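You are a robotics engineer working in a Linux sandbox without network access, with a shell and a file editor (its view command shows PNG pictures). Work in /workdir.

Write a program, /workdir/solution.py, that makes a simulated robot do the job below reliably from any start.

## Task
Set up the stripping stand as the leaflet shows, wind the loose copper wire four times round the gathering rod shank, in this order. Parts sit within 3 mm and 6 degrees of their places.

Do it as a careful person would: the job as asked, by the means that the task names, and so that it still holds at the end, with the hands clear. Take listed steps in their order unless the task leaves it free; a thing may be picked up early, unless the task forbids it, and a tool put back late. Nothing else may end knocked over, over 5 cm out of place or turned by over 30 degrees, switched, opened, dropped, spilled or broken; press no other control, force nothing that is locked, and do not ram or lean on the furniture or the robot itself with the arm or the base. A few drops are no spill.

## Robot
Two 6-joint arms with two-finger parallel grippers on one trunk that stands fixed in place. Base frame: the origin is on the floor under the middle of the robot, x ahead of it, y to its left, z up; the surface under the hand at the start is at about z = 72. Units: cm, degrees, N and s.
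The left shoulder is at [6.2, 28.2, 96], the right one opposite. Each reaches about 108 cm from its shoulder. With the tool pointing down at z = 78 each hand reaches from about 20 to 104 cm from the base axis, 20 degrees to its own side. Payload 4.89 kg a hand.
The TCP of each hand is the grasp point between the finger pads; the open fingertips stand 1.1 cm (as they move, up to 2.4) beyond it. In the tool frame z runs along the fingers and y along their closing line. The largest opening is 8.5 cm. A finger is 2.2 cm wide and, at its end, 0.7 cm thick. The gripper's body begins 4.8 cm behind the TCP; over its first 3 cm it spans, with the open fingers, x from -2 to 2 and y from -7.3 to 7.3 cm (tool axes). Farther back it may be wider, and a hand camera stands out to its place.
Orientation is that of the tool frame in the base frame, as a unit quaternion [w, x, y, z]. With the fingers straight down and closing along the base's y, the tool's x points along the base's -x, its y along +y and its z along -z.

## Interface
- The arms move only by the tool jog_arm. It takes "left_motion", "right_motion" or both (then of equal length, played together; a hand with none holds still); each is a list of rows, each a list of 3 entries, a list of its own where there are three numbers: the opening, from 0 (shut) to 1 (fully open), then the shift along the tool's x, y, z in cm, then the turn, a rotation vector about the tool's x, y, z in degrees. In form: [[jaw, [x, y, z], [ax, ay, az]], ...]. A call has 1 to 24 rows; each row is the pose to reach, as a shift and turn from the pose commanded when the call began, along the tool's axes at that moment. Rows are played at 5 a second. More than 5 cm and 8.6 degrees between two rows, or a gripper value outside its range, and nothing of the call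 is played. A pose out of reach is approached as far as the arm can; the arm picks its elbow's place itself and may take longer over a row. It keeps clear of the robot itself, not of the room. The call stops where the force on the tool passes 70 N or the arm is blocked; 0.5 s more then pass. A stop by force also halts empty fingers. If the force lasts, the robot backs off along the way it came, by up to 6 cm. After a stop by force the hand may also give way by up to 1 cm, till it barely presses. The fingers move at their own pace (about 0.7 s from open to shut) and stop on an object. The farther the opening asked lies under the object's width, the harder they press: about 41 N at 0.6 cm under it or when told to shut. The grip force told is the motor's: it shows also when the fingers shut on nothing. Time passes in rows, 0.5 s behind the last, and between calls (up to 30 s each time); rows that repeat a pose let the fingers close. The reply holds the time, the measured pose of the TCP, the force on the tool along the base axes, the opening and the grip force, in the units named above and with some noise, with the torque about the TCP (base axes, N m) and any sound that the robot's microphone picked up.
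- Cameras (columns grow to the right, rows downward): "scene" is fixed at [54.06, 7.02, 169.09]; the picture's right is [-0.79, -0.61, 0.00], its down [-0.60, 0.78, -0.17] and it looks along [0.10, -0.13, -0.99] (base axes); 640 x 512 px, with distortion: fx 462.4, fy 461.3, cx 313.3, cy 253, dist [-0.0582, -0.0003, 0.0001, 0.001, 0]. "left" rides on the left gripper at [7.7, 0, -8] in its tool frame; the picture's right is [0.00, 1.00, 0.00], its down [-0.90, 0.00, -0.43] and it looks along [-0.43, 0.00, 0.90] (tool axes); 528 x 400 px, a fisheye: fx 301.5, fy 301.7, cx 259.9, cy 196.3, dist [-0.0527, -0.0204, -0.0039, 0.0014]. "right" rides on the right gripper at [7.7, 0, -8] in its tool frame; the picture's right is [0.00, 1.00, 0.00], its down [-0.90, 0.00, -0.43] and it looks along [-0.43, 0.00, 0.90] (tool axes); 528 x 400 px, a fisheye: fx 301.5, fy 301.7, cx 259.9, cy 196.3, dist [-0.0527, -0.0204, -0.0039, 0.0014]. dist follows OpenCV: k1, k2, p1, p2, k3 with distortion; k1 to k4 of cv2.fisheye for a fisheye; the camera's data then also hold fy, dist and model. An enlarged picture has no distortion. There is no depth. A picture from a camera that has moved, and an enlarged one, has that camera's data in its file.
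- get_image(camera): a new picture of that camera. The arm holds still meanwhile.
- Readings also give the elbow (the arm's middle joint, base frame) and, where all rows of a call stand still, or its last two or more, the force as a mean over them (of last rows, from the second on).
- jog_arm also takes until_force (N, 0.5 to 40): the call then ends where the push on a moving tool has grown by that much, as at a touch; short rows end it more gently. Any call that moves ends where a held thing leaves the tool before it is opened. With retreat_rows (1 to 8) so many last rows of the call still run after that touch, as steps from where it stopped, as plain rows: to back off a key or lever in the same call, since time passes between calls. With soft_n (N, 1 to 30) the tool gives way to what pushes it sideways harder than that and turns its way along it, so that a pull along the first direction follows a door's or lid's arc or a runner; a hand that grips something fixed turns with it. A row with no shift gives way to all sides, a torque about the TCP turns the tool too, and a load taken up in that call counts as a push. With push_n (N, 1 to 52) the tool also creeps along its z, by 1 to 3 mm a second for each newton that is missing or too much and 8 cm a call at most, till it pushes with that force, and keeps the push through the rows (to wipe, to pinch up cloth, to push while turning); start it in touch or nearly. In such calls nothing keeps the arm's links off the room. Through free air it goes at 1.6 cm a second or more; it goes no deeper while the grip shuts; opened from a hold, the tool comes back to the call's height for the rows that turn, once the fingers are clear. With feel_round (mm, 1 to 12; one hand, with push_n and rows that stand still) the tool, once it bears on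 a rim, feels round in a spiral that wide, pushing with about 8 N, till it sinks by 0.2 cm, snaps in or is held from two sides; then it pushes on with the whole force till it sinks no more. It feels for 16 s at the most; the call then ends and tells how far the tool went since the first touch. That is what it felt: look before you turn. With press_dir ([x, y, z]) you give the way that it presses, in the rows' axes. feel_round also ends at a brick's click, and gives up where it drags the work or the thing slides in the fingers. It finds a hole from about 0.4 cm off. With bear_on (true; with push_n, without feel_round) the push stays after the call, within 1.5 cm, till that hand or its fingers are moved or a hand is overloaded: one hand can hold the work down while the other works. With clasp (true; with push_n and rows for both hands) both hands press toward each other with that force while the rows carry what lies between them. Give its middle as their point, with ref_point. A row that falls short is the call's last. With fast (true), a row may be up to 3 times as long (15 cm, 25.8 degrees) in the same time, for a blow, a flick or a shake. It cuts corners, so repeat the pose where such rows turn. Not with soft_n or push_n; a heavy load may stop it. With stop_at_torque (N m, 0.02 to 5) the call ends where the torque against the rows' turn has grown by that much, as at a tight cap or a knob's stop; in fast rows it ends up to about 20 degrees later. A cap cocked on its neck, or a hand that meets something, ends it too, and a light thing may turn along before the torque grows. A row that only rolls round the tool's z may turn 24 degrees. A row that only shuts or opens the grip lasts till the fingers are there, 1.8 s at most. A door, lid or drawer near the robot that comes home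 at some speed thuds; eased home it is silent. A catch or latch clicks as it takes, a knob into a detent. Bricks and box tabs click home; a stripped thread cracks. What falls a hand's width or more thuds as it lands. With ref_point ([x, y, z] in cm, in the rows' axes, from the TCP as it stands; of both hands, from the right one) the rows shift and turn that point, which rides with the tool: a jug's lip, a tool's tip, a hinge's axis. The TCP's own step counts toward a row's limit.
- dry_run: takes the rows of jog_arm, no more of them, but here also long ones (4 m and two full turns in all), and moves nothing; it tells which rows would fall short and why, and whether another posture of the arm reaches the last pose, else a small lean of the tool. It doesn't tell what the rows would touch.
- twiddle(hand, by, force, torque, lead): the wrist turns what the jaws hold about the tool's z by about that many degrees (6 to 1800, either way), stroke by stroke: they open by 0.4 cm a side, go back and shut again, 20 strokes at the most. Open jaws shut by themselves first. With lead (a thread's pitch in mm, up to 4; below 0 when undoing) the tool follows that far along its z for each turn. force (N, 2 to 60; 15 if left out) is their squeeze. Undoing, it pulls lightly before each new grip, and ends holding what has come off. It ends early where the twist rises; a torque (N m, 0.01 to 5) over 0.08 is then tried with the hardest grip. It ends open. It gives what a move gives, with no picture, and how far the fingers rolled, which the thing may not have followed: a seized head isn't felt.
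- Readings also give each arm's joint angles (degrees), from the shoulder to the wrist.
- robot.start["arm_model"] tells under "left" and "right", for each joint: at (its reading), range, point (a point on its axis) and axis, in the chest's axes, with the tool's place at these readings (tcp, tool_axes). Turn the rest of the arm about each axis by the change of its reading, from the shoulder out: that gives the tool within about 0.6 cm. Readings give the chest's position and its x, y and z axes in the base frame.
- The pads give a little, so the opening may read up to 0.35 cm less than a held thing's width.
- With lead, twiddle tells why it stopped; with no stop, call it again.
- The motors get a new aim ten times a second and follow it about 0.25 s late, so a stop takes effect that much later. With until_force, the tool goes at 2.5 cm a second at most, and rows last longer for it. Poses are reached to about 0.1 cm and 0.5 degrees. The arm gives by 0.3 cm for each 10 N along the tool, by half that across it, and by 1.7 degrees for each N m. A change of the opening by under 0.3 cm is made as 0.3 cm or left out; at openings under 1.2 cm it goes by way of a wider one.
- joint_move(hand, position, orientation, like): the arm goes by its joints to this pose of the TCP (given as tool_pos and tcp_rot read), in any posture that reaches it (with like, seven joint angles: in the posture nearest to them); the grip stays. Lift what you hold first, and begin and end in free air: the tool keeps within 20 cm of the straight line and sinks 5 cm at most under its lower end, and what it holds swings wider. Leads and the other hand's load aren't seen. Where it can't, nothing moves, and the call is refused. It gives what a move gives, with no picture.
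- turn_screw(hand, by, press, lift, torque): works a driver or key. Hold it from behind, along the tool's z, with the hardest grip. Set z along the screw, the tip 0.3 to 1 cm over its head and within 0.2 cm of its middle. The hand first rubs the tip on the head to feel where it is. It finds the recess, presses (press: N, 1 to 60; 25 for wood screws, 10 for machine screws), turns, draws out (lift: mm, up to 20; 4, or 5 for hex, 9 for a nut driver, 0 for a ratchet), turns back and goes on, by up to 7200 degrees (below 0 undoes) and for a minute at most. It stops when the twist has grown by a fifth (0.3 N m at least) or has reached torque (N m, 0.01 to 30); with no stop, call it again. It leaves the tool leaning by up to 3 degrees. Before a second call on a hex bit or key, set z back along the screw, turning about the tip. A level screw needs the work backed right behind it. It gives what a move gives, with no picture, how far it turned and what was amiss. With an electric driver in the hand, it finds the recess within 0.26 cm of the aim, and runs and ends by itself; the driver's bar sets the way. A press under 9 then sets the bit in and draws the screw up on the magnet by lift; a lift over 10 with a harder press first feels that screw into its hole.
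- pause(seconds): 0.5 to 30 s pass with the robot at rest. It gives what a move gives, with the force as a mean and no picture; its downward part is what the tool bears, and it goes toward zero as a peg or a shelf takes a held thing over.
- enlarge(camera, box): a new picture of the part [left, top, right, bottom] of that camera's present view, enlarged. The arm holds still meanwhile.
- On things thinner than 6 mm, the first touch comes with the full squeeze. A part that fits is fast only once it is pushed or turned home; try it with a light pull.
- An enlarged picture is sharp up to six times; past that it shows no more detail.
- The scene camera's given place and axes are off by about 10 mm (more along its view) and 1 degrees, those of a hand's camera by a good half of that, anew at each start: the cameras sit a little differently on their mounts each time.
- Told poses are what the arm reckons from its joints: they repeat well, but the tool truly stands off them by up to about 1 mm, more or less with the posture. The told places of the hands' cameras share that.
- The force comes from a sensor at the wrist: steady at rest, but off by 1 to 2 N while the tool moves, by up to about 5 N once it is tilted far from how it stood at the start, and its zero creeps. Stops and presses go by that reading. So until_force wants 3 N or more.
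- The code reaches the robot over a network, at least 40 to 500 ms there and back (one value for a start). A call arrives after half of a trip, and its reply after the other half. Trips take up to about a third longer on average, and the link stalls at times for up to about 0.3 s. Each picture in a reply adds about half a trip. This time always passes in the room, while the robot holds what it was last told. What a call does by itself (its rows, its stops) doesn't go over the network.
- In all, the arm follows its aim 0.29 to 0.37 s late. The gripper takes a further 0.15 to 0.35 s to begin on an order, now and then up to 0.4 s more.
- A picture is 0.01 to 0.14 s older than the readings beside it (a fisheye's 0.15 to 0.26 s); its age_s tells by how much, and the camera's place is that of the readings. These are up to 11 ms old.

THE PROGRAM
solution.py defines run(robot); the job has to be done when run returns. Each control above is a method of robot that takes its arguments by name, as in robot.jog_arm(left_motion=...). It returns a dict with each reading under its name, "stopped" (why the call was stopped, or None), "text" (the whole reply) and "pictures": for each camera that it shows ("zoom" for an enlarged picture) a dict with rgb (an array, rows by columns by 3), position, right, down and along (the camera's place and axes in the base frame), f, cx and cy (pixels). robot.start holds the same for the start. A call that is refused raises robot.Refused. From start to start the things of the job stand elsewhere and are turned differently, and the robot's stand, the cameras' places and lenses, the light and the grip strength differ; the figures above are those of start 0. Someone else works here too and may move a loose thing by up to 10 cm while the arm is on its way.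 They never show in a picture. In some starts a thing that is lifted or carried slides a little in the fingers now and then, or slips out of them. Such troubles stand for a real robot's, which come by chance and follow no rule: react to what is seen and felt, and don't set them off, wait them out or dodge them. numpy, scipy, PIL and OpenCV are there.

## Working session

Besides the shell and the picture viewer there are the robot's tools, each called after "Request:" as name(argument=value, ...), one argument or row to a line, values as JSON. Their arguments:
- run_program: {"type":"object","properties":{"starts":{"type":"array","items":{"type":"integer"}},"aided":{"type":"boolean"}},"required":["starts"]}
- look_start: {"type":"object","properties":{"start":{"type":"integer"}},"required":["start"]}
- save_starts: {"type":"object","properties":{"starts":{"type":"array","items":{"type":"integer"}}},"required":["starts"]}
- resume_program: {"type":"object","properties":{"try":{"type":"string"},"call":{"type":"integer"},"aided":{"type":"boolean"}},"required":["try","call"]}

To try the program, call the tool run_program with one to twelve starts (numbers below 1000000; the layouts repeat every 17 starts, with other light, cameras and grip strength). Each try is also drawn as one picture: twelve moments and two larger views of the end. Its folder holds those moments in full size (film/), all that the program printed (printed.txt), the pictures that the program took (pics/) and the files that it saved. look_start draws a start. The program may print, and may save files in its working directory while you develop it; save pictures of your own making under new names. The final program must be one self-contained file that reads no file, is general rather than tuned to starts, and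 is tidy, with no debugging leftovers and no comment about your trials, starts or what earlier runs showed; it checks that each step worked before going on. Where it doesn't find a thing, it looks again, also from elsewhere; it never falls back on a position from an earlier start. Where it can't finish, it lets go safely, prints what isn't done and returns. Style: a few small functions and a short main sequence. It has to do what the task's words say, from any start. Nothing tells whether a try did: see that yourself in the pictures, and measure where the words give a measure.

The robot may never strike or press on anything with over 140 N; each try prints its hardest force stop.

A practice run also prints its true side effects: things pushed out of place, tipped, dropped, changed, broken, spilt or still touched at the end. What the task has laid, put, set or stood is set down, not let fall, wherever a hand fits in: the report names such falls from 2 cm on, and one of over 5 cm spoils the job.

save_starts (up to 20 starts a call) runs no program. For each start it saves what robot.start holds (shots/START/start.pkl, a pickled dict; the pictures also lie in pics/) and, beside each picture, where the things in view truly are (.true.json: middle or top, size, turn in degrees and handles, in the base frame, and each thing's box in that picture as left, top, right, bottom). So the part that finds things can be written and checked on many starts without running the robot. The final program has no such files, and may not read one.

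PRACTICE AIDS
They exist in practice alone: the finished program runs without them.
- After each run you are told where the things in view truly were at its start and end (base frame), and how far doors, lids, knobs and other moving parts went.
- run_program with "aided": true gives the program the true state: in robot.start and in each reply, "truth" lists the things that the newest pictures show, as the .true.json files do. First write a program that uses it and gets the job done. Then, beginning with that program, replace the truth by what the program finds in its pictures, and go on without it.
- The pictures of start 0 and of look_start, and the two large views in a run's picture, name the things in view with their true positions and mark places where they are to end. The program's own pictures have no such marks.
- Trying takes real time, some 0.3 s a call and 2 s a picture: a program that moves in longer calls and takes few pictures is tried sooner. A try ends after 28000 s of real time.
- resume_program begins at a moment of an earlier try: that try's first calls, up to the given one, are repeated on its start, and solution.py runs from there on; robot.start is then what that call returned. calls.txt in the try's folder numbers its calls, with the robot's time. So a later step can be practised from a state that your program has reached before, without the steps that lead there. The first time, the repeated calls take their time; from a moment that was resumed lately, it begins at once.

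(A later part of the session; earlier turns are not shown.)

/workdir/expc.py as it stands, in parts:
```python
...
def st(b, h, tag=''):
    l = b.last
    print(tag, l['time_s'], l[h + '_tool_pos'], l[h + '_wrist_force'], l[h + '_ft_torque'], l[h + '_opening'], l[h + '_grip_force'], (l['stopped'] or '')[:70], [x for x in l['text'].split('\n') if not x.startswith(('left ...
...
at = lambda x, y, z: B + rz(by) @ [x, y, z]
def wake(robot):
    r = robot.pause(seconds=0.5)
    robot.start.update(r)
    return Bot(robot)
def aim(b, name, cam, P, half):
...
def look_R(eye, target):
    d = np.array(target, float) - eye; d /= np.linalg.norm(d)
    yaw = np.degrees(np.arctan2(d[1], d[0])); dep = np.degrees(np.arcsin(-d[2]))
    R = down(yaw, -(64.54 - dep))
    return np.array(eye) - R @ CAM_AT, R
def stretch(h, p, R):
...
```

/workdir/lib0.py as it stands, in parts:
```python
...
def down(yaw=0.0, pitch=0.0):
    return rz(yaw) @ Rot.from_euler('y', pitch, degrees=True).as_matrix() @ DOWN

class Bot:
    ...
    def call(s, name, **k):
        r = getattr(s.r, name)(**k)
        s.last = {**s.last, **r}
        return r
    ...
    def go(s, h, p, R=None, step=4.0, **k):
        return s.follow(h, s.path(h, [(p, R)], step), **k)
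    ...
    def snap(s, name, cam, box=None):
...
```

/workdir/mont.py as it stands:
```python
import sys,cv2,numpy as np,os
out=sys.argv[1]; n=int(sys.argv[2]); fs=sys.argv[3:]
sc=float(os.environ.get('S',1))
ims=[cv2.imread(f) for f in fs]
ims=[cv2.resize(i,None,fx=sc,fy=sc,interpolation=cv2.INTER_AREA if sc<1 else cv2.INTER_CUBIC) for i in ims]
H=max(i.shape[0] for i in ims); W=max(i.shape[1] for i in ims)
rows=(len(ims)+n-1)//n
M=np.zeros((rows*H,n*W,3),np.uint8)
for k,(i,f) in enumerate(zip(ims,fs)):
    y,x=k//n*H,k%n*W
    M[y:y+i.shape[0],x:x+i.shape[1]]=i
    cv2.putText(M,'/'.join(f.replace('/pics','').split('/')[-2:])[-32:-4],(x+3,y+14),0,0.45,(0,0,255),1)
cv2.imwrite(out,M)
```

View /workdir/tmp/a.png

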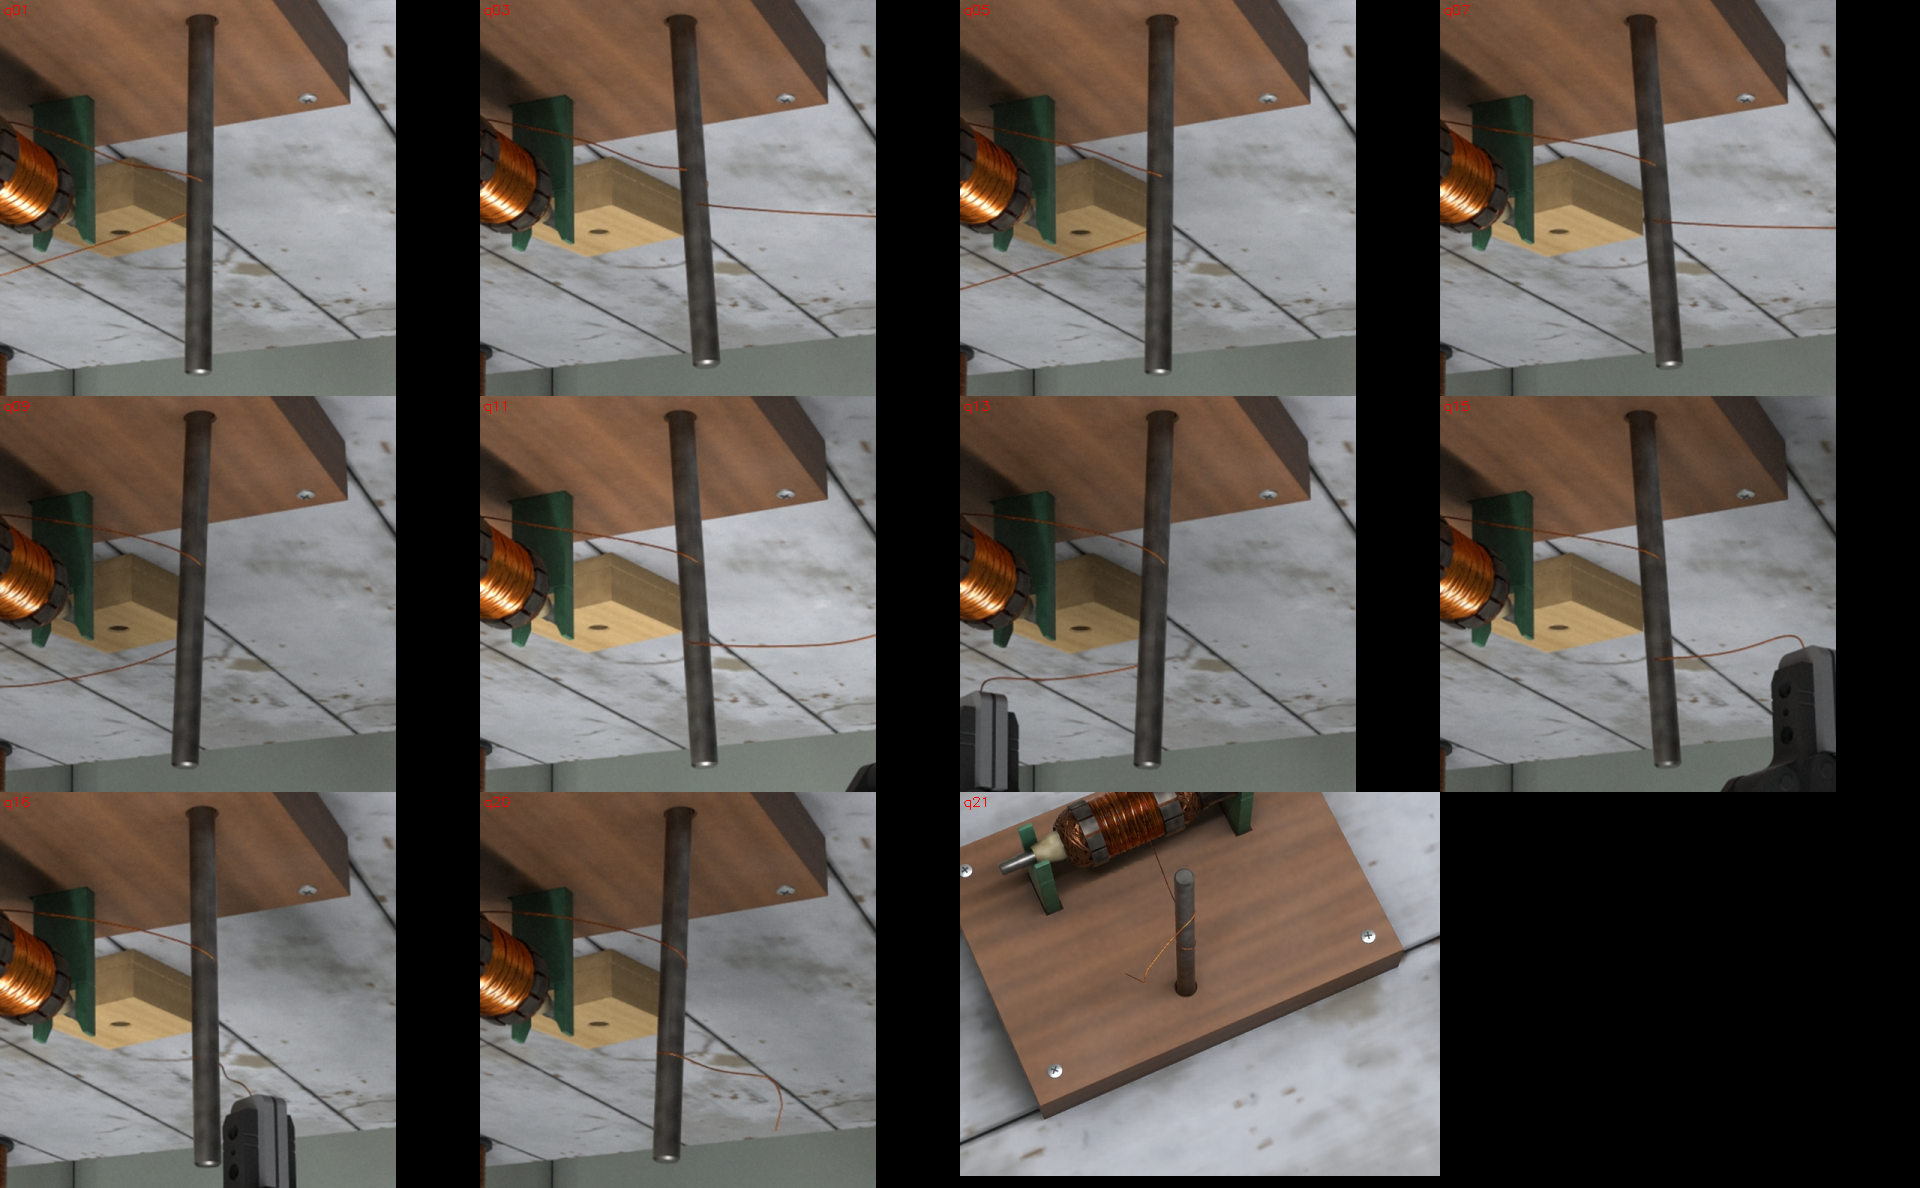

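```bash
cd /workdir; tail -2 runs/010*/calls.txt; cat > exp.py <<'EOF'
def run(robot):
    b = wake(robot)
    rod = at(-5, 1, 0) + [.4, -.2, 0]
    for i, (h, e) in enumerate([('right', [56, -8, 90.]), ('right', [62, -18, 90.]), ('left', [55, 8, 90.]), ('left', [64, 20, 92.])]):
        if i == 2: b.go('right', [55, -30, 100], down(0))
        p, R = look_R(np.array(e), rod + [0, 0, 9])
        b.go(h, p, R); st(b, h, p)
        aim(b, f'c{i}', h, rod + [0, 0, 7.5], 3.5)
EOF
cat lib0.py expc.py exp.py > solution.py
```

```text
102 169.4 s get_image
103 169.5 s enlarge
```

Request:
resume_program(
  try="runs/010_start29",
  call=103,
  aided=true,
)

```text
start 29: the program ran to its end; ended at 182 s after 10 calls; force stops 0; side effects: none; picture: runs/011_start29/film.png
truly, at the start (base frame, cm): stand fork middle [62.1, -16.3, 77.2], turned -83.0 degrees; stand fork middle [62.7, -21.3, 77.2], turned -83.0 degrees; gathering rod middle [83.0, 23.7, 80.5], turned -79.0 degrees; scorched armature middle [72.3, 26.0, 73.8], turned -88.0 degrees; loose copper wire middle [70.3, 26.6, 73.4]; gathering rod shank top [83.0, 23.7, 80.5], turned -86.0 degrees; slotted block middle [62.4, -18.8, 73.1], turned -83.0 degrees; rod block middle [83.0, 23.7, 73.4], turned -79.0 degrees
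truly, at the end (base frame, cm): stand fork middle [77.3, 5.9, 77.0], turned -90.0 degrees; stand fork middle [77.3, -6.0, 77.0], turned -90.0 degrees; gathering rod middle [69.1, 0.8, 80.6], turned -58.0 degrees; scorched armature middle [77.4, 0.3, 79.6], turned -89.0 degrees; loose copper wire middle [74.7, 0.9, 80.6]; gathering rod shank top [69.1, 0.8, 80.6], turned -23.0 degrees; rod block middle [83.0, 23.7, 73.4], turned -79.0 degrees; slotted block middle [62.4, -18.8, 73.1], turned -83.0 degrees; leaflet middle [104.6, 7.2, 85.3], turned -102.0 degrees
[65.22860852 -1.85248205 89.42484104] 173.1 [65.27, -1.94, 89.38] [1.4, -1.0, 3.2] [-0.03, 0.37, 0.1] 8.51 0.1  [] 122
[65.95597376 -7.62802291 90.24972551] 174.9 [66.04, -7.62, 90.26] [0.9, -0.6, 2.7] [-0.15, 0.17, 0.02] 8.51 0.1  [] 124
[64.8747366   2.9529315  89.44621608] 180.2 [64.9, 2.91, 89.63] [0.4, -0.8, -0.7] [0.01, -0.02, 0.09] 2.0 0.0  [] 127
[66.8684477   9.3003903  91.23818628] 182.2 [66.87, 9.32, 91.16] [-1.9, -0.6, 0.0] [0.03, -0.22, 0.2] 2.0 0.0  [] 129
```

```bash
cd /workdir; cd runs/011*; S=1 python3 ../../mont.py ../../tmp/a.png 4 c?.png
```

```text
(no output)
```

View /workdir/tmp/a.png

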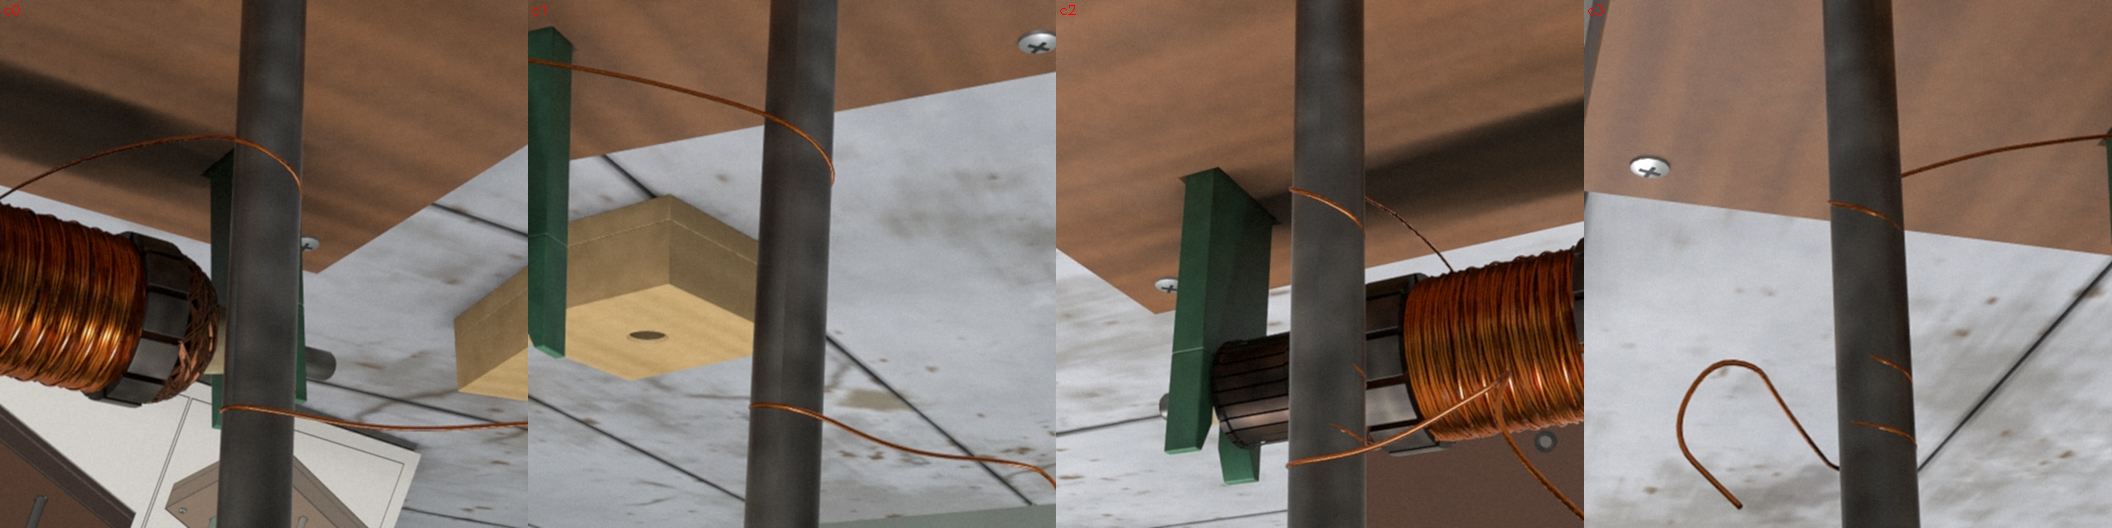

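```bash
cd /workdir
cat > exp.py <<'EOF'
def run(robot):
    b = Bot(robot)
    tr = {t['name']: t for t in robot.start['truth']}
    P = {'left': (np.array([52, 24, 112.]), down(-20)), 'right': (np.array([52, -24, 112.]), down(20))}
    for h in P:
        b.go(h, *P[h])
    b.call('pause', seconds=.5)
    for h in P:
        b.snap('o' + h, h, [60, 10, 460, 390])
    aim(b, 'os', 'scene', np.array([76, 0, 74.]), 40)
    aim(b, 'arm', 'scene', np.array(tr['scorched armature']['centre']), 13)
    tr = {t['name']: t for t in b.last['truth']}
    aim(b, 'leaf', 'left', np.array([100, 0, 80.]), 28)
EOF
cat lib0.py expc.py exp.py > solution.py
```

```text
(no output)
```

Request:
run_program(
  starts=[17,18,19,20,21,22,23,24,25],
  aided=true,
)

```text
start 17: the program ran to its end; ended at 6 s after 9 calls; force stops 0; side effects: none; picture: runs/012_start17/film.png
truly, at the start (base frame, cm): stand fork middle [70.8, -25.5, 77.2], turned -56.0 degrees; stand fork middle [73.6, -29.6, 77.2], turned -56.0 degrees; gathering rod middle [86.5, 11.1, 80.5], turned -105.0 degrees; scorched armature middle [70.3, 22.6, 73.8], turned -63.0 degrees; loose copper wire middle [68.3, 22.3, 73.4]; gathering rod shank top [86.5, 11.1, 80.5], turned 180.0 degrees; slotted block middle [72.2, -27.6, 73.1], turned -56.0 degrees; rod block middle [86.5, 11.1, 73.4], turned -105.0 degrees
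truly, at the end (base frame, cm): stand fork middle [70.8, -25.5, 77.2], turned -56.0 degrees; stand fork middle [73.6, -29.6, 77.2], turned -56.0 degrees; gathering rod middle [86.5, 11.1, 80.5], turned -105.0 degrees; scorched armature middle [70.3, 22.6, 73.8], turned -63.0 degrees; loose copper wire middle [68.3, 22.3, 73.4]; gathering rod shank top [86.5, 11.1, 80.5], turned 180.0 degrees; slotted block middle [72.2, -27.6, 73.1], turned -56.0 degrees

start 18: the program ran to its end; ended at 6 s after 9 calls; force stops 0; side effects: none; picture: runs/012_start18/film.png
truly, at the start (base frame, cm): stand fork middle [68.5, -27.3, 77.2], turned -68.0 degrees; stand fork middle [70.4, -31.9, 77.2], turned -68.0 degrees; gathering rod middle [80.2, 9.3, 80.5], turned -95.0 degrees; scorched armature middle [62.6, 14.3, 73.8], turned -107.0 degrees; loose copper wire middle [61.0, 15.5, 73.4]; gathering rod shank top [80.2, 9.3, 80.5], turned -95.0 degrees; slotted block middle [69.4, -29.6, 73.1], turned -68.0 degrees; rod block middle [80.2, 9.3, 73.4], turned -95.0 degrees
truly, at the end (base frame, cm): stand fork middle [68.5, -27.3, 77.2], turned -68.0 degrees; stand fork middle [70.4, -31.9, 77.2], turned -68.0 degrees; gathering rod middle [80.2, 9.3, 80.5], turned -95.0 degrees; scorched armature middle [62.6, 14.3, 73.8], turned -107.0 degrees; loose copper wire middle [61.0, 15.5, 73.4]; gathering rod shank top [80.2, 9.3, 80.5], turned -95.0 degrees; slotted block middle [69.4, -29.6, 73.1], turned -68.0 degrees

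start 19: the program ran to its end; ended at 5 s after 9 calls; force stops 0; side effects: none; picture: runs/012_start19/film.png
truly, at the start (base frame, cm): stand fork middle [84.4, -24.7, 77.2], turned -95.0 degrees; stand fork middle [84.0, -29.7, 77.2], turned -95.0 degrees; gathering rod middle [87.3, 14.4, 80.5], turned -124.0 degrees; scorched armature middle [64.5, 16.3, 73.8], turned -102.0 degrees; loose copper wire middle [62.8, 17.4, 73.4]; gathering rod shank top [87.3, 14.4, 80.5], turned -104.0 degrees; rod block middle [87.3, 14.4, 73.4], turned -124.0 degrees; slotted block middle [84.2, -27.2, 73.1], turned -95.0 degrees
truly, at the end (base frame, cm): stand fork middle [84.4, -24.7, 77.2], turned -95.0 degrees; stand fork middle [84.0, -29.7, 77.2], turned -95.0 degrees; gathering rod middle [87.3, 14.4, 80.5], turned -124.0 degrees; scorched armature middle [64.5, 16.3, 73.8], turned -102.0 degrees; loose copper wire middle [62.8, 17.4, 73.4]; gathering rod shank top [87.3, 14.4, 80.5], turned -104.0 degrees

start 20: the program ran to its end; ended at 5 s after 9 calls; force stops 0; side effects: none; picture: runs/012_start20/film.png
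truly, at the start (base frame, cm): stand fork middle [80.0, -14.1, 77.2], turned -106.0 degrees; stand fork middle [78.7, -18.9, 77.2], turned -106.0 degrees; gathering rod middle [82.1, 26.4, 80.5], turned -122.0 degrees; scorched armature middle [61.7, 23.1, 73.8], turned -179.0 degrees; loose copper wire middle [62.4, 25.0, 73.4]; gathering rod shank top [82.1, 26.4, 80.5], turned -117.0 degrees; slotted block middle [79.4, -16.5, 73.1], turned -106.0 degrees
truly, at the end (base frame, cm): stand fork middle [80.0, -14.1, 77.2], turned -106.0 degrees; stand fork middle [78.7, -18.9, 77.2], turned -106.0 degrees; gathering rod middle [82.1, 26.4, 80.5], turned -122.0 degrees; scorched armature middle [61.7, 23.1, 73.8], turned -179.0 degrees; loose copper wire middle [62.4, 25.0, 73.4]; gathering rod shank top [82.1, 26.4, 80.5], turned -117.0 degrees

start 21: the program ran to its end; ended at 6 s after 9 calls; force stops 0; side effects: none; picture: runs/012_start21/film.png
truly, at the start (base frame, cm): stand fork middle [88.3, -21.6, 77.2], turned -121.0 degrees; stand fork middle [85.7, -25.9, 77.2], turned -121.0 degrees; gathering rod middle [93.2, 23.4, 80.5], turned -78.0 degrees; scorched armature middle [74.2, 19.4, 73.8], turned -141.0 degrees; loose copper wire middle [73.5, 21.3, 73.4]; gathering rod shank top [93.2, 23.4, 80.5], turned -69.0 degrees; rod block middle [93.2, 23.4, 73.4], turned -78.0 degrees; slotted block middle [87.0, -23.7, 73.1], turned -121.0 degrees
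truly, at the end (base frame, cm): stand fork middle [88.3, -21.6, 77.2], turned -121.0 degrees; stand fork middle [85.7, -25.9, 77.2], turned -121.0 degrees; gathering rod middle [93.2, 23.4, 80.5], turned -78.0 degrees; scorched armature middle [74.2, 19.4, 73.8], turned -141.0 degrees; loose copper wire middle [73.5, 21.3, 73.4]; gathering rod shank top [93.2, 23.4, 80.5], turned -69.0 degrees

start 22: the program ran to its end; ended at 6 s after 9 calls; force stops 0; side effects: none; picture: runs/012_start22/film.png
truly, at the start (base frame, cm): stand fork middle [85.5, -19.1, 77.2], turned -87.0 degrees; stand fork middle [85.7, -24.1, 77.2], turned -87.0 degrees; gathering rod middle [83.8, 24.7, 80.5], turned -76.0 degrees; scorched armature middle [90.9, 6.4, 73.8], turned -138.0 degrees; loose copper wire middle [90.1, 8.3, 73.4]; gathering rod shank top [83.8, 24.7, 80.5], turned 0.0 degrees; slotted block middle [85.6, -21.6, 73.1], turned -87.0 degrees; rod block middle [83.8, 24.7, 73.4], turned -76.0 degrees
truly, at the end (base frame, cm): stand fork middle [85.5, -19.1, 77.2], turned -87.0 degrees; stand fork middle [85.7, -24.1, 77.2], turned -87.0 degrees; gathering rod middle [83.8, 24.7, 80.5], turned -76.0 degrees; scorched armature middle [90.9, 6.4, 73.8], turned -138.0 degrees; loose copper wire middle [90.1, 8.3, 73.4]; gathering rod shank top [83.8, 24.7, 80.5], turned 0.0 degrees

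start 23: the program ran to its end; ended at 6 s after 9 calls; force stops 0; side effects: none; picture: runs/012_start23/film.png
truly, at the start (base frame, cm): stand fork middle [59.1, -19.2, 77.2], turned -58.0 degrees; stand fork middle [61.7, -23.4, 77.2], turned -58.0 degrees; gathering rod middle [83.2, 17.9, 80.5], turned -80.0 degrees; scorched armature middle [67.5, 17.2, 73.8], turned 21.0 degrees; loose copper wire middle [67.5, 17.5, 73.9]; gathering rod shank top [83.2, 17.9, 80.5], turned -76.0 degrees; slotted block middle [60.4, -21.3, 73.1], turned -58.0 degrees; leaflet middle [104.7, -9.5, 85.3], turned -71.0 degrees
truly, at the end (base frame, cm): stand fork middle [59.1, -19.2, 77.2], turned -58.0 degrees; stand fork middle [61.7, -23.4, 77.2], turned -58.0 degrees; gathering rod middle [83.2, 17.9, 80.5], turned -80.0 degrees; scorched armature middle [67.5, 17.2, 73.8], turned 21.0 degrees; loose copper wire middle [67.5, 17.5, 73.9]; gathering rod shank top [83.2, 17.9, 80.5], turned -76.0 degrees; slotted block middle [60.4, -21.3, 73.1], turned -58.0 degrees

start 24: the program ran to its end; ended at 8 s after 9 calls; force stops 0; side effects: none; picture: runs/012_start24/film.png
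truly, at the start (base frame, cm): stand fork middle [90.2, -19.3, 77.2], turned -125.0 degrees; stand fork middle [87.4, -23.4, 77.2], turned -125.0 degrees; gathering rod middle [94.4, 17.6, 80.5], turned -108.0 degrees; scorched armature middle [72.9, 25.2, 73.8], turned -119.0 degrees; loose copper wire middle [71.6, 26.7, 73.4]; gathering rod shank top [94.4, 17.6, 80.5], turned 180.0 degrees; slotted block middle [88.8, -21.4, 73.1], turned -125.0 degrees
truly, at the end (base frame, cm): stand fork middle [90.2, -19.3, 77.2], turned -125.0 degrees; stand fork middle [87.4, -23.4, 77.2], turned -125.0 degrees; gathering rod middle [94.4, 17.6, 80.5], turned -108.0 degrees; scorched armature middle [72.9, 25.2, 73.8], turned -119.0 degrees; loose copper wire middle [71.6, 26.7, 73.4]; gathering rod shank top [94.4, 17.6, 80.5], turned 180.0 degrees

start 25: the program ran to its end; ended at 7 s after 9 calls; force stops 0; side effects: none; picture: runs/012_start25/film.png
truly, at the start (base frame, cm): stand fork middle [75.3, -26.9, 77.2], turned -65.0 degrees; stand fork middle [77.4, -31.4, 77.2], turned -65.0 degrees; gathering rod middle [82.4, 14.1, 80.5], turned -86.0 degrees; scorched armature middle [70.7, 11.6, 73.8], turned -75.0 degrees; loose copper wire middle [68.6, 11.7, 73.4]; gathering rod shank top [82.4, 14.1, 80.5], turned -88.0 degrees; slotted block middle [76.3, -29.1, 73.1], turned -65.0 degrees; rod block middle [82.4, 14.1, 73.4], turned -86.0 degrees
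truly, at the end (base frame, cm): stand fork middle [75.3, -26.9, 77.2], turned -65.0 degrees; stand fork middle [77.4, -31.4, 77.2], turned -65.0 degrees; gathering rod middle [82.4, 14.1, 80.5], turned -86.0 degrees; scorched armature middle [70.7, 11.6, 73.8], turned -75.0 degrees; loose copper wire middle [68.6, 11.7, 73.4]; gathering rod shank top [82.4, 14.1, 80.5], turned -88.0 degrees
```

```bash
cd /workdir && ls && cat lib0.py && cat expc.py && cat exp.py
```

```text
cal0.py
exp.py
expc.py
lib0.py
mont.py
pics
runs
shots
solution.py
start0
t1.py
t2.py
tmp
import numpy as np, cv2, pickle, time
from scipy.spatial.transform import Rotation as Rot

DOWN = np.diag([-1.0, 1.0, -1.0])

def rz(deg):
    return Rot.from_euler('z', deg, degrees=True).as_matrix()

def down(yaw=0.0, pitch=0.0):
    return rz(yaw) @ Rot.from_euler('y', pitch, degrees=True).as_matrix() @ DOWN

class Bot:
    def __init__(s, robot):
        s.r = robot
        s.last = robot.start
        s.jaw = {h: min(1.0, robot.start[h + '_opening'] / 8.5) for h in ('left', 'right')}
        s.log = []
    def call(s, name, **k):
        r = getattr(s.r, name)(**k)
        s.last = {**s.last, **r}
        return r
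    def pose(s, h):
        w, x, y, z = s.last[h + '_tcp_rot']
        return np.array(s.last[h + '_tool_pos'], float), Rot.from_quat([x, y, z, w]).as_matrix()
    def path(s, h, pts, step=4.0, turn=8.0):
        p0, R0 = s.pose(h)
        out = []
        for p, R in pts:
            p = np.array(p, float)
            R = R0 if R is None else R
            rv = Rot.from_matrix(R0.T @ R).as_rotvec()
            n = max(1, int(np.ceil(max(np.linalg.norm(p - p0) / step, np.degrees(np.linalg.norm(rv)) / turn))))
            out += [(p0 + (p - p0) * i / n, R0 @ Rot.from_rotvec(rv * i / n).as_matrix()) for i in range(1, n + 1)]
            p0, R0 = p, R
        return out
    def rows(s, h, poses):
        p0, R0 = s.pose(h)
        return [[s.jaw[h], (R0.T @ (p - p0)).tolist(), Rot.from_matrix(R0.T @ R).as_rotvec(degrees=True).tolist()] for p, R in poses]
    def go(s, h, p, R=None, step=4.0, **k):
        return s.follow(h, s.path(h, [(p, R)], step), **k)
    def follow(s, h, poses, **k):
        for i in range(0, len(poses), 20):
            r = s.call('jog_arm', **{h + '_motion': s.rows(h, poses[i:i + 20])}, **k)
            if r['stopped']:
                break
        return r
    def grip(s, h, cm):
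        s.jaw[h] = min(1, max(0, cm / 8.5))
        return s.call('jog_arm', **{h + '_motion': [[s.jaw[h], [0, 0, 0], [0, 0, 0]]]})
    def snap(s, name, cam, box=None):
        r = s.call('get_image', camera=cam) if box is None else s.call('enlarge', camera=cam, box=[int(round(b)) for b in box])
        p = dict(r['pictures'][cam if box is None else 'zoom'])
        p['cam'] = cam
        p['state'] = {k: v for k, v in s.last.items() if k not in ('pictures', 'text', 'arm_model')}
        cv2.imwrite(name + '.png', p['rgb'][:, :, ::-1])
        pickle.dump(p, open(name + '.pkl', 'wb'))
        return p

def project(pic, P):
    d = np.atleast_2d(P) - pic['position']
    x, y, z = d @ pic['right'], d @ pic['down'], d @ pic['along']
    a, b = x / z, y / z
    r = np.hypot(a, b) + 1e-12
    k = pic.get('dist')
    if pic.get('model') == 'fisheye':
        t = np.arctan(r)
        s = t * (1 + k[0] * t**2 + k[1] * t**4 + k[2] * t**6 + k[3] * t**8) / r
    elif k is not None:
        s = 1 + k[0] * r**2 + k[1] * r**4
    else:
        s = 1
    return np.stack([pic['f'] * a * s + pic['cx'], pic.get('fy', pic['f']) * b * s + pic['cy']], -1)

def rays(pic, uv):
    uv = np.atleast_2d(uv).astype(float)
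    a, b = (uv[:, 0] - pic['cx']) / pic['f'], (uv[:, 1] - pic['cy']) / pic.get('fy', pic['f'])
    rd = np.hypot(a, b) + 1e-12
    k = pic.get('dist')
    s = 1
    if pic.get('model') == 'fisheye':
        t = rd.copy()
        for _ in range(12):
            t = rd / (1 + k[0] * t**2 + k[1] * t**4 + k[2] * t**6 + k[3] * t**8)
        s = np.tan(t) / rd
    elif k is not None:
        r = rd.copy()
        for _ in range(8):
            r = rd / (1 + k[0] * r**2 + k[1] * r**4)
        s = r / rd
    d = np.outer(a * s, pic['right']) + np.outer(b * s, pic['down']) + pic['along']
    return d / np.linalg.norm(d, axis=1, keepdims=True)

def on_plane(pic, uv, z):
    d = rays(pic, uv)
    return pic['position'] + d * ((z - pic['position'][2]) / d[:, 2])[:, None]

CAM_AT = np.array([7.7, 0, -8.0])
CAM_AXIS = np.array([-0.43, 0, 0.903])
def eye_pose(target, dist, R):
    return np.array(target) - R @ (CAM_AT + CAM_AXIS * dist)

def ortho(pic,c,yaw,w,h,res):
    u=(np.arange(int(w*res))+.5)/res-w/2; v=(np.arange(int(h*res))+.5)/res-h/2
    U,V=np.meshgrid(u,v)
    ex=rz(yaw)@[0,-1,0]; ey=rz(yaw)@[-1,0,0]
    P=np.array(c)+U[...,None]*ex+V[...,None]*ey
    uv=project(pic,P.reshape(-1,3)).reshape(*U.shape,2).astype(np.float32)
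    return cv2.remap(pic['rgb'],uv[...,0],uv[...,1],cv2.INTER_CUBIC),P
def fix(pic,x):
    A=np.stack([pic['right'],pic['down'],pic['along']],1)
    B=A@Rot.from_rotvec(x[3:6],degrees=True).as_matrix()
    return {**pic,'position':pic['position']+A@x[:3],'right':B[:,0],'down':B[:,1],'along':B[:,2]}
T0 = time.time()
def st(b, h, tag=''):
    l = b.last
    print(tag, l['time_s'], l[h + '_tool_pos'], l[h + '_wrist_force'], l[h + '_ft_torque'], l[h + '_opening'], l[h + '_grip_force'], (l['stopped'] or '')[:70], [x for x in l['text'].split('\n') if not x.startswith(('left', 'right', 'chest', 'time', 'stopped'))], round(time.time() - T0))
B = np.array([73.76, -0.02, 74.8]); by = 0.18
at = lambda x, y, z: B + rz(by) @ [x, y, z]
def wake(robot):
    r = robot.pause(seconds=0.5)
    robot.start.update(r)
    return Bot(robot)
def aim(b, name, cam, P, half):
    if cam == 'scene':
        pic = b.scene if hasattr(b, 'scene') else b.snap('scene', 'scene')
        b.scene = pic
    else:
        p, R = b.pose(cam)
        pic = dict(position=p + R @ CAM_AT, right=R @ [0, 1, 0], down=R @ [-.903, 0, -.43], along=R @ CAM_AXIS, f=301.5, cx=260, cy=196, model='fisheye', dist=[-0.0527, -0.0204, -0.0039, 0.0014])
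    u, v = project(pic, P)[0]
    k = half * pic['f'] / np.linalg.norm(P - pic['position'])
    W, H = (640, 512) if cam == 'scene' else (528, 400)
    return b.snap(name, cam, [max(0, u - k), max(0, v - k), min(W, u + k), min(H, v + k)])
def look_R(eye, target):
    d = np.array(target, float) - eye; d /= np.linalg.norm(d)
    yaw = np.degrees(np.arctan2(d[1], d[0])); dep = np.degrees(np.arcsin(-d[2]))
    R = down(yaw, -(64.54 - dep))
    return np.array(eye) - R @ CAM_AT, R
def stretch(h, p, R):
    S = np.array([6.0, 42.0 if h == 'left' else -42.0, 96.0])
    W = np.array(p) - 24.23 * R[:, 2] - S
    side = 1 if h == 'left' else -1
    a = np.arctan2(W[1], W[0]) + side * np.arcsin(12.75 / np.hypot(W[0], W[1]))
    f = np.array([np.cos(a), np.sin(a), 0]); n = np.array([-f[1], f[0], 0])
    ax = np.cross(R[:, 2], n); ax /= np.linalg.norm(ax)
    Q = W - 10.0 * ax
    return np.hypot(Q @ f, Q[2])
def leaned(h, p, R, lim=79.5):
    d = np.array(p)[:2] - [6, 42 if h == 'left' else -42]; d /= np.linalg.norm(d)
    for a in np.arange(0, 45, .5):
        Q = Rot.from_rotvec(np.array([d[1], -d[0], 0]) * a, degrees=True).as_matrix() @ R
        if stretch(h, p, Q) < lim: break
    return Q
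def wind(b, h, rod, R, rad, z, t0, t1, tag, yaw=lambda t: 0, speed=2.2, every=2):
    def f(t):
        tip = rod + [rad(t) * np.cos(np.pi - 2 * np.pi * t), rad(t) * np.sin(np.pi - 2 * np.pi * t), z(t) - 74.8]
        Q = rz(yaw(t)) @ R
        Q = leaned(h, tip + [0, 0, 2.4], Q)
        return tip - 2.4 * Q[:, 2], Q
    for k in range(int(t0 * 4), int(t1 * 4)):
        n = max(5, int(np.ceil(rad(k / 4) * np.pi / 2 / speed)))
        b.follow(h, b.path(h, [f(k / 4 + i / 4 / n) for i in range(1, n + 1)]), **({})); st(b, h, (k + 1) / 4)
        if k % every == every - 1 or k == int(t1 * 4) - 1:
            aim(b, f'{tag}{k:02d}', 'right', rod + [0, 0, 7], 7)
        if np.linalg.norm(b.last[h + '_wrist_force']) > 18: break
def run(robot):
    b = Bot(robot)
    tr = {t['name']: t for t in robot.start['truth']}
    P = {'left': (np.array([52, 24, 112.]), down(-20)), 'right': (np.array([52, -24, 112.]), down(20))}
    for h in P:
        b.go(h, *P[h])
    b.call('pause', seconds=.5)
    for h in P:
        b.snap('o' + h, h, [60, 10, 460, 390])
    aim(b, 'os', 'scene', np.array([76, 0, 74.]), 40)
    aim(b, 'arm', 'scene', np.array(tr['scorched armature']['centre']), 13)
    tr = {t['name']: t for t in b.last['truth']}
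    aim(b, 'leaf', 'left', np.array([100, 0, 80.]), 28)
```

```bash
cd /workdir && cat cal0.py && cat mont.py && ls runs && ls runs/012_start17 runs/012_start17/pics
```

```text
from lib0 import *
from scipy.optimize import least_squares
import glob
D=glob.glob('runs/004*')[0]
pics=[pickle.load(open(f'{D}/r{i}z.pkl','rb')) for i in range(5)]
def ortho(pic,c,yaw,w,h,res):
    u=(np.arange(int(w*res))+.5)/res-w/2; v=(np.arange(int(h*res))+.5)/res-h/2
    U,V=np.meshgrid(u,v)
    ex=rz(yaw)@[0,-1,0]; ey=rz(yaw)@[-1,0,0]
    P=np.array(c)+U[...,None]*ex+V[...,None]*ey
    uv=project(pic,P.reshape(-1,3)).reshape(*U.shape,2).astype(np.float32)
    return cv2.remap(pic['rgb'],uv[...,0],uv[...,1],cv2.INTER_CUBIC),P
def fix(pic,x):
    A=np.stack([pic['right'],pic['down'],pic['along']],1)
    B=A@Rot.from_rotvec(x[3:6],degrees=True).as_matrix()
    return {**pic,'position':pic['position']+A@x[:3],'right':B[:,0],'down':B[:,1],'along':B[:,2]}
obs=[]
for i,p in enumerate(pics):
    im,P=ortho(p,[75,1,74.4],0,28,22,30)
    f=im.astype(float)
    brown=((f[...,0]-f[...,2])/(f.sum(2)+1)>0.13).astype(np.uint8)
    n,l,st,ce=cv2.connectedComponentsWithStats(1-brown)
    for k in range(1,n):
        a=st[k,4]/900
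        if .25<a<.9 and f[l==k].mean()>90:
            q=P[l==k].mean(0)
            j=(q[0]>75)*2+(q[1]>1)
            obs.append((i,j,project(p,q)[0])); print(i,j,q.round(2),a)
def res(x):
    r=[project(fix(pics[i],x),x[6:].reshape(4,3)[j])[0]-uv for i,j,uv in obs]
    return np.r_[np.ravel(r)/.4,x[:3]/.5,x[3:6]/.6]
x0=np.r_[np.zeros(6),np.ravel([[69,-9,74.4],[69,10,74.4],[81,-9,74.4],[81,10,74.4]])]
s=least_squares(res,x0)
print(s.x[:6],s.x[6:].reshape(4,3),np.round(s.fun*.4,2))
print(np.sqrt(np.diag(np.linalg.inv(s.jac.T@s.jac))).round(3))
S=s.x[6:].reshape(4,3)
print([np.linalg.norm(S[a]-S[b]) for a,b in[(0,1),(2,3),(0,2),(1,3)]])
c=S.mean(0); d=(S[2]+S[3]-S[0]-S[1]); yaw=np.degrees(np.arctan2(d[1],d[0])); print(c,yaw)
ims=[]
for i,p in enumerate(pics):
    im,P=ortho(fix(p,s.x),c-[0,0,.05],yaw,24,18,40)
    cv2.imwrite(f'tmp/o{i}.png',im[...,::-1]); ims.append(im)
cv2.imwrite('tmp/om.png',np.mean(ims[:4],0)[...,::-1].astype(np.uint8))
import sys,cv2,numpy as np,os
out=sys.argv[1]; n=int(sys.argv[2]); fs=sys.argv[3:]
sc=float(os.environ.get('S',1))
ims=[cv2.imread(f) for f in fs]
ims=[cv2.resize(i,None,fx=sc,fy=sc,interpolation=cv2.INTER_AREA if sc<1 else cv2.INTER_CUBIC) for i in ims]
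H=max(i.shape[0] for i in ims); W=max(i.shape[1] for i in ims)
rows=(len(ims)+n-1)//n
M=np.zeros((rows*H,n*W,3),np.uint8)
for k,(i,f) in enumerate(zip(ims,fs)):
    y,x=k//n*H,k%n*W
    M[y:y+i.shape[0],x:x+i.shape[1]]=i
    cv2.putText(M,'/'.join(f.replace('/pics','').split('/')[-2:])[-32:-4],(x+3,y+14),0,0.45,(0,0,255),1)
cv2.imwrite(out,M)
002_start12
003_start12
004_start12
005_start12
006_start29
006_start46
007_start29
008_start29
009_start29
010_start29
011_start29
012_start17
012_start18
012_start19
012_start20
012_start21
012_start22
012_start23
012_start24
012_start25
runs/012_start17:
arm.pkl
arm.png
calls.txt
film
film.png
leaf.pkl
leaf.png
oleft.pkl
oleft.png
oright.pkl
oright.png
os.pkl
os.png
pics
printed.txt
scene.pkl
scene.png
solution.py

runs/012_start17/pics:
000_left.json
000_left.png
000_right.json
000_right.png
000_scene.json
000_scene.png
004_zoom.json
004_zoom.png
005_zoom.json
005_zoom.png
007_scene.json
007_scene.png
008_zoom.json
008_zoom.png
009_zoom.json
009_zoom.png
010_zoom.json
010_zoom.png
```

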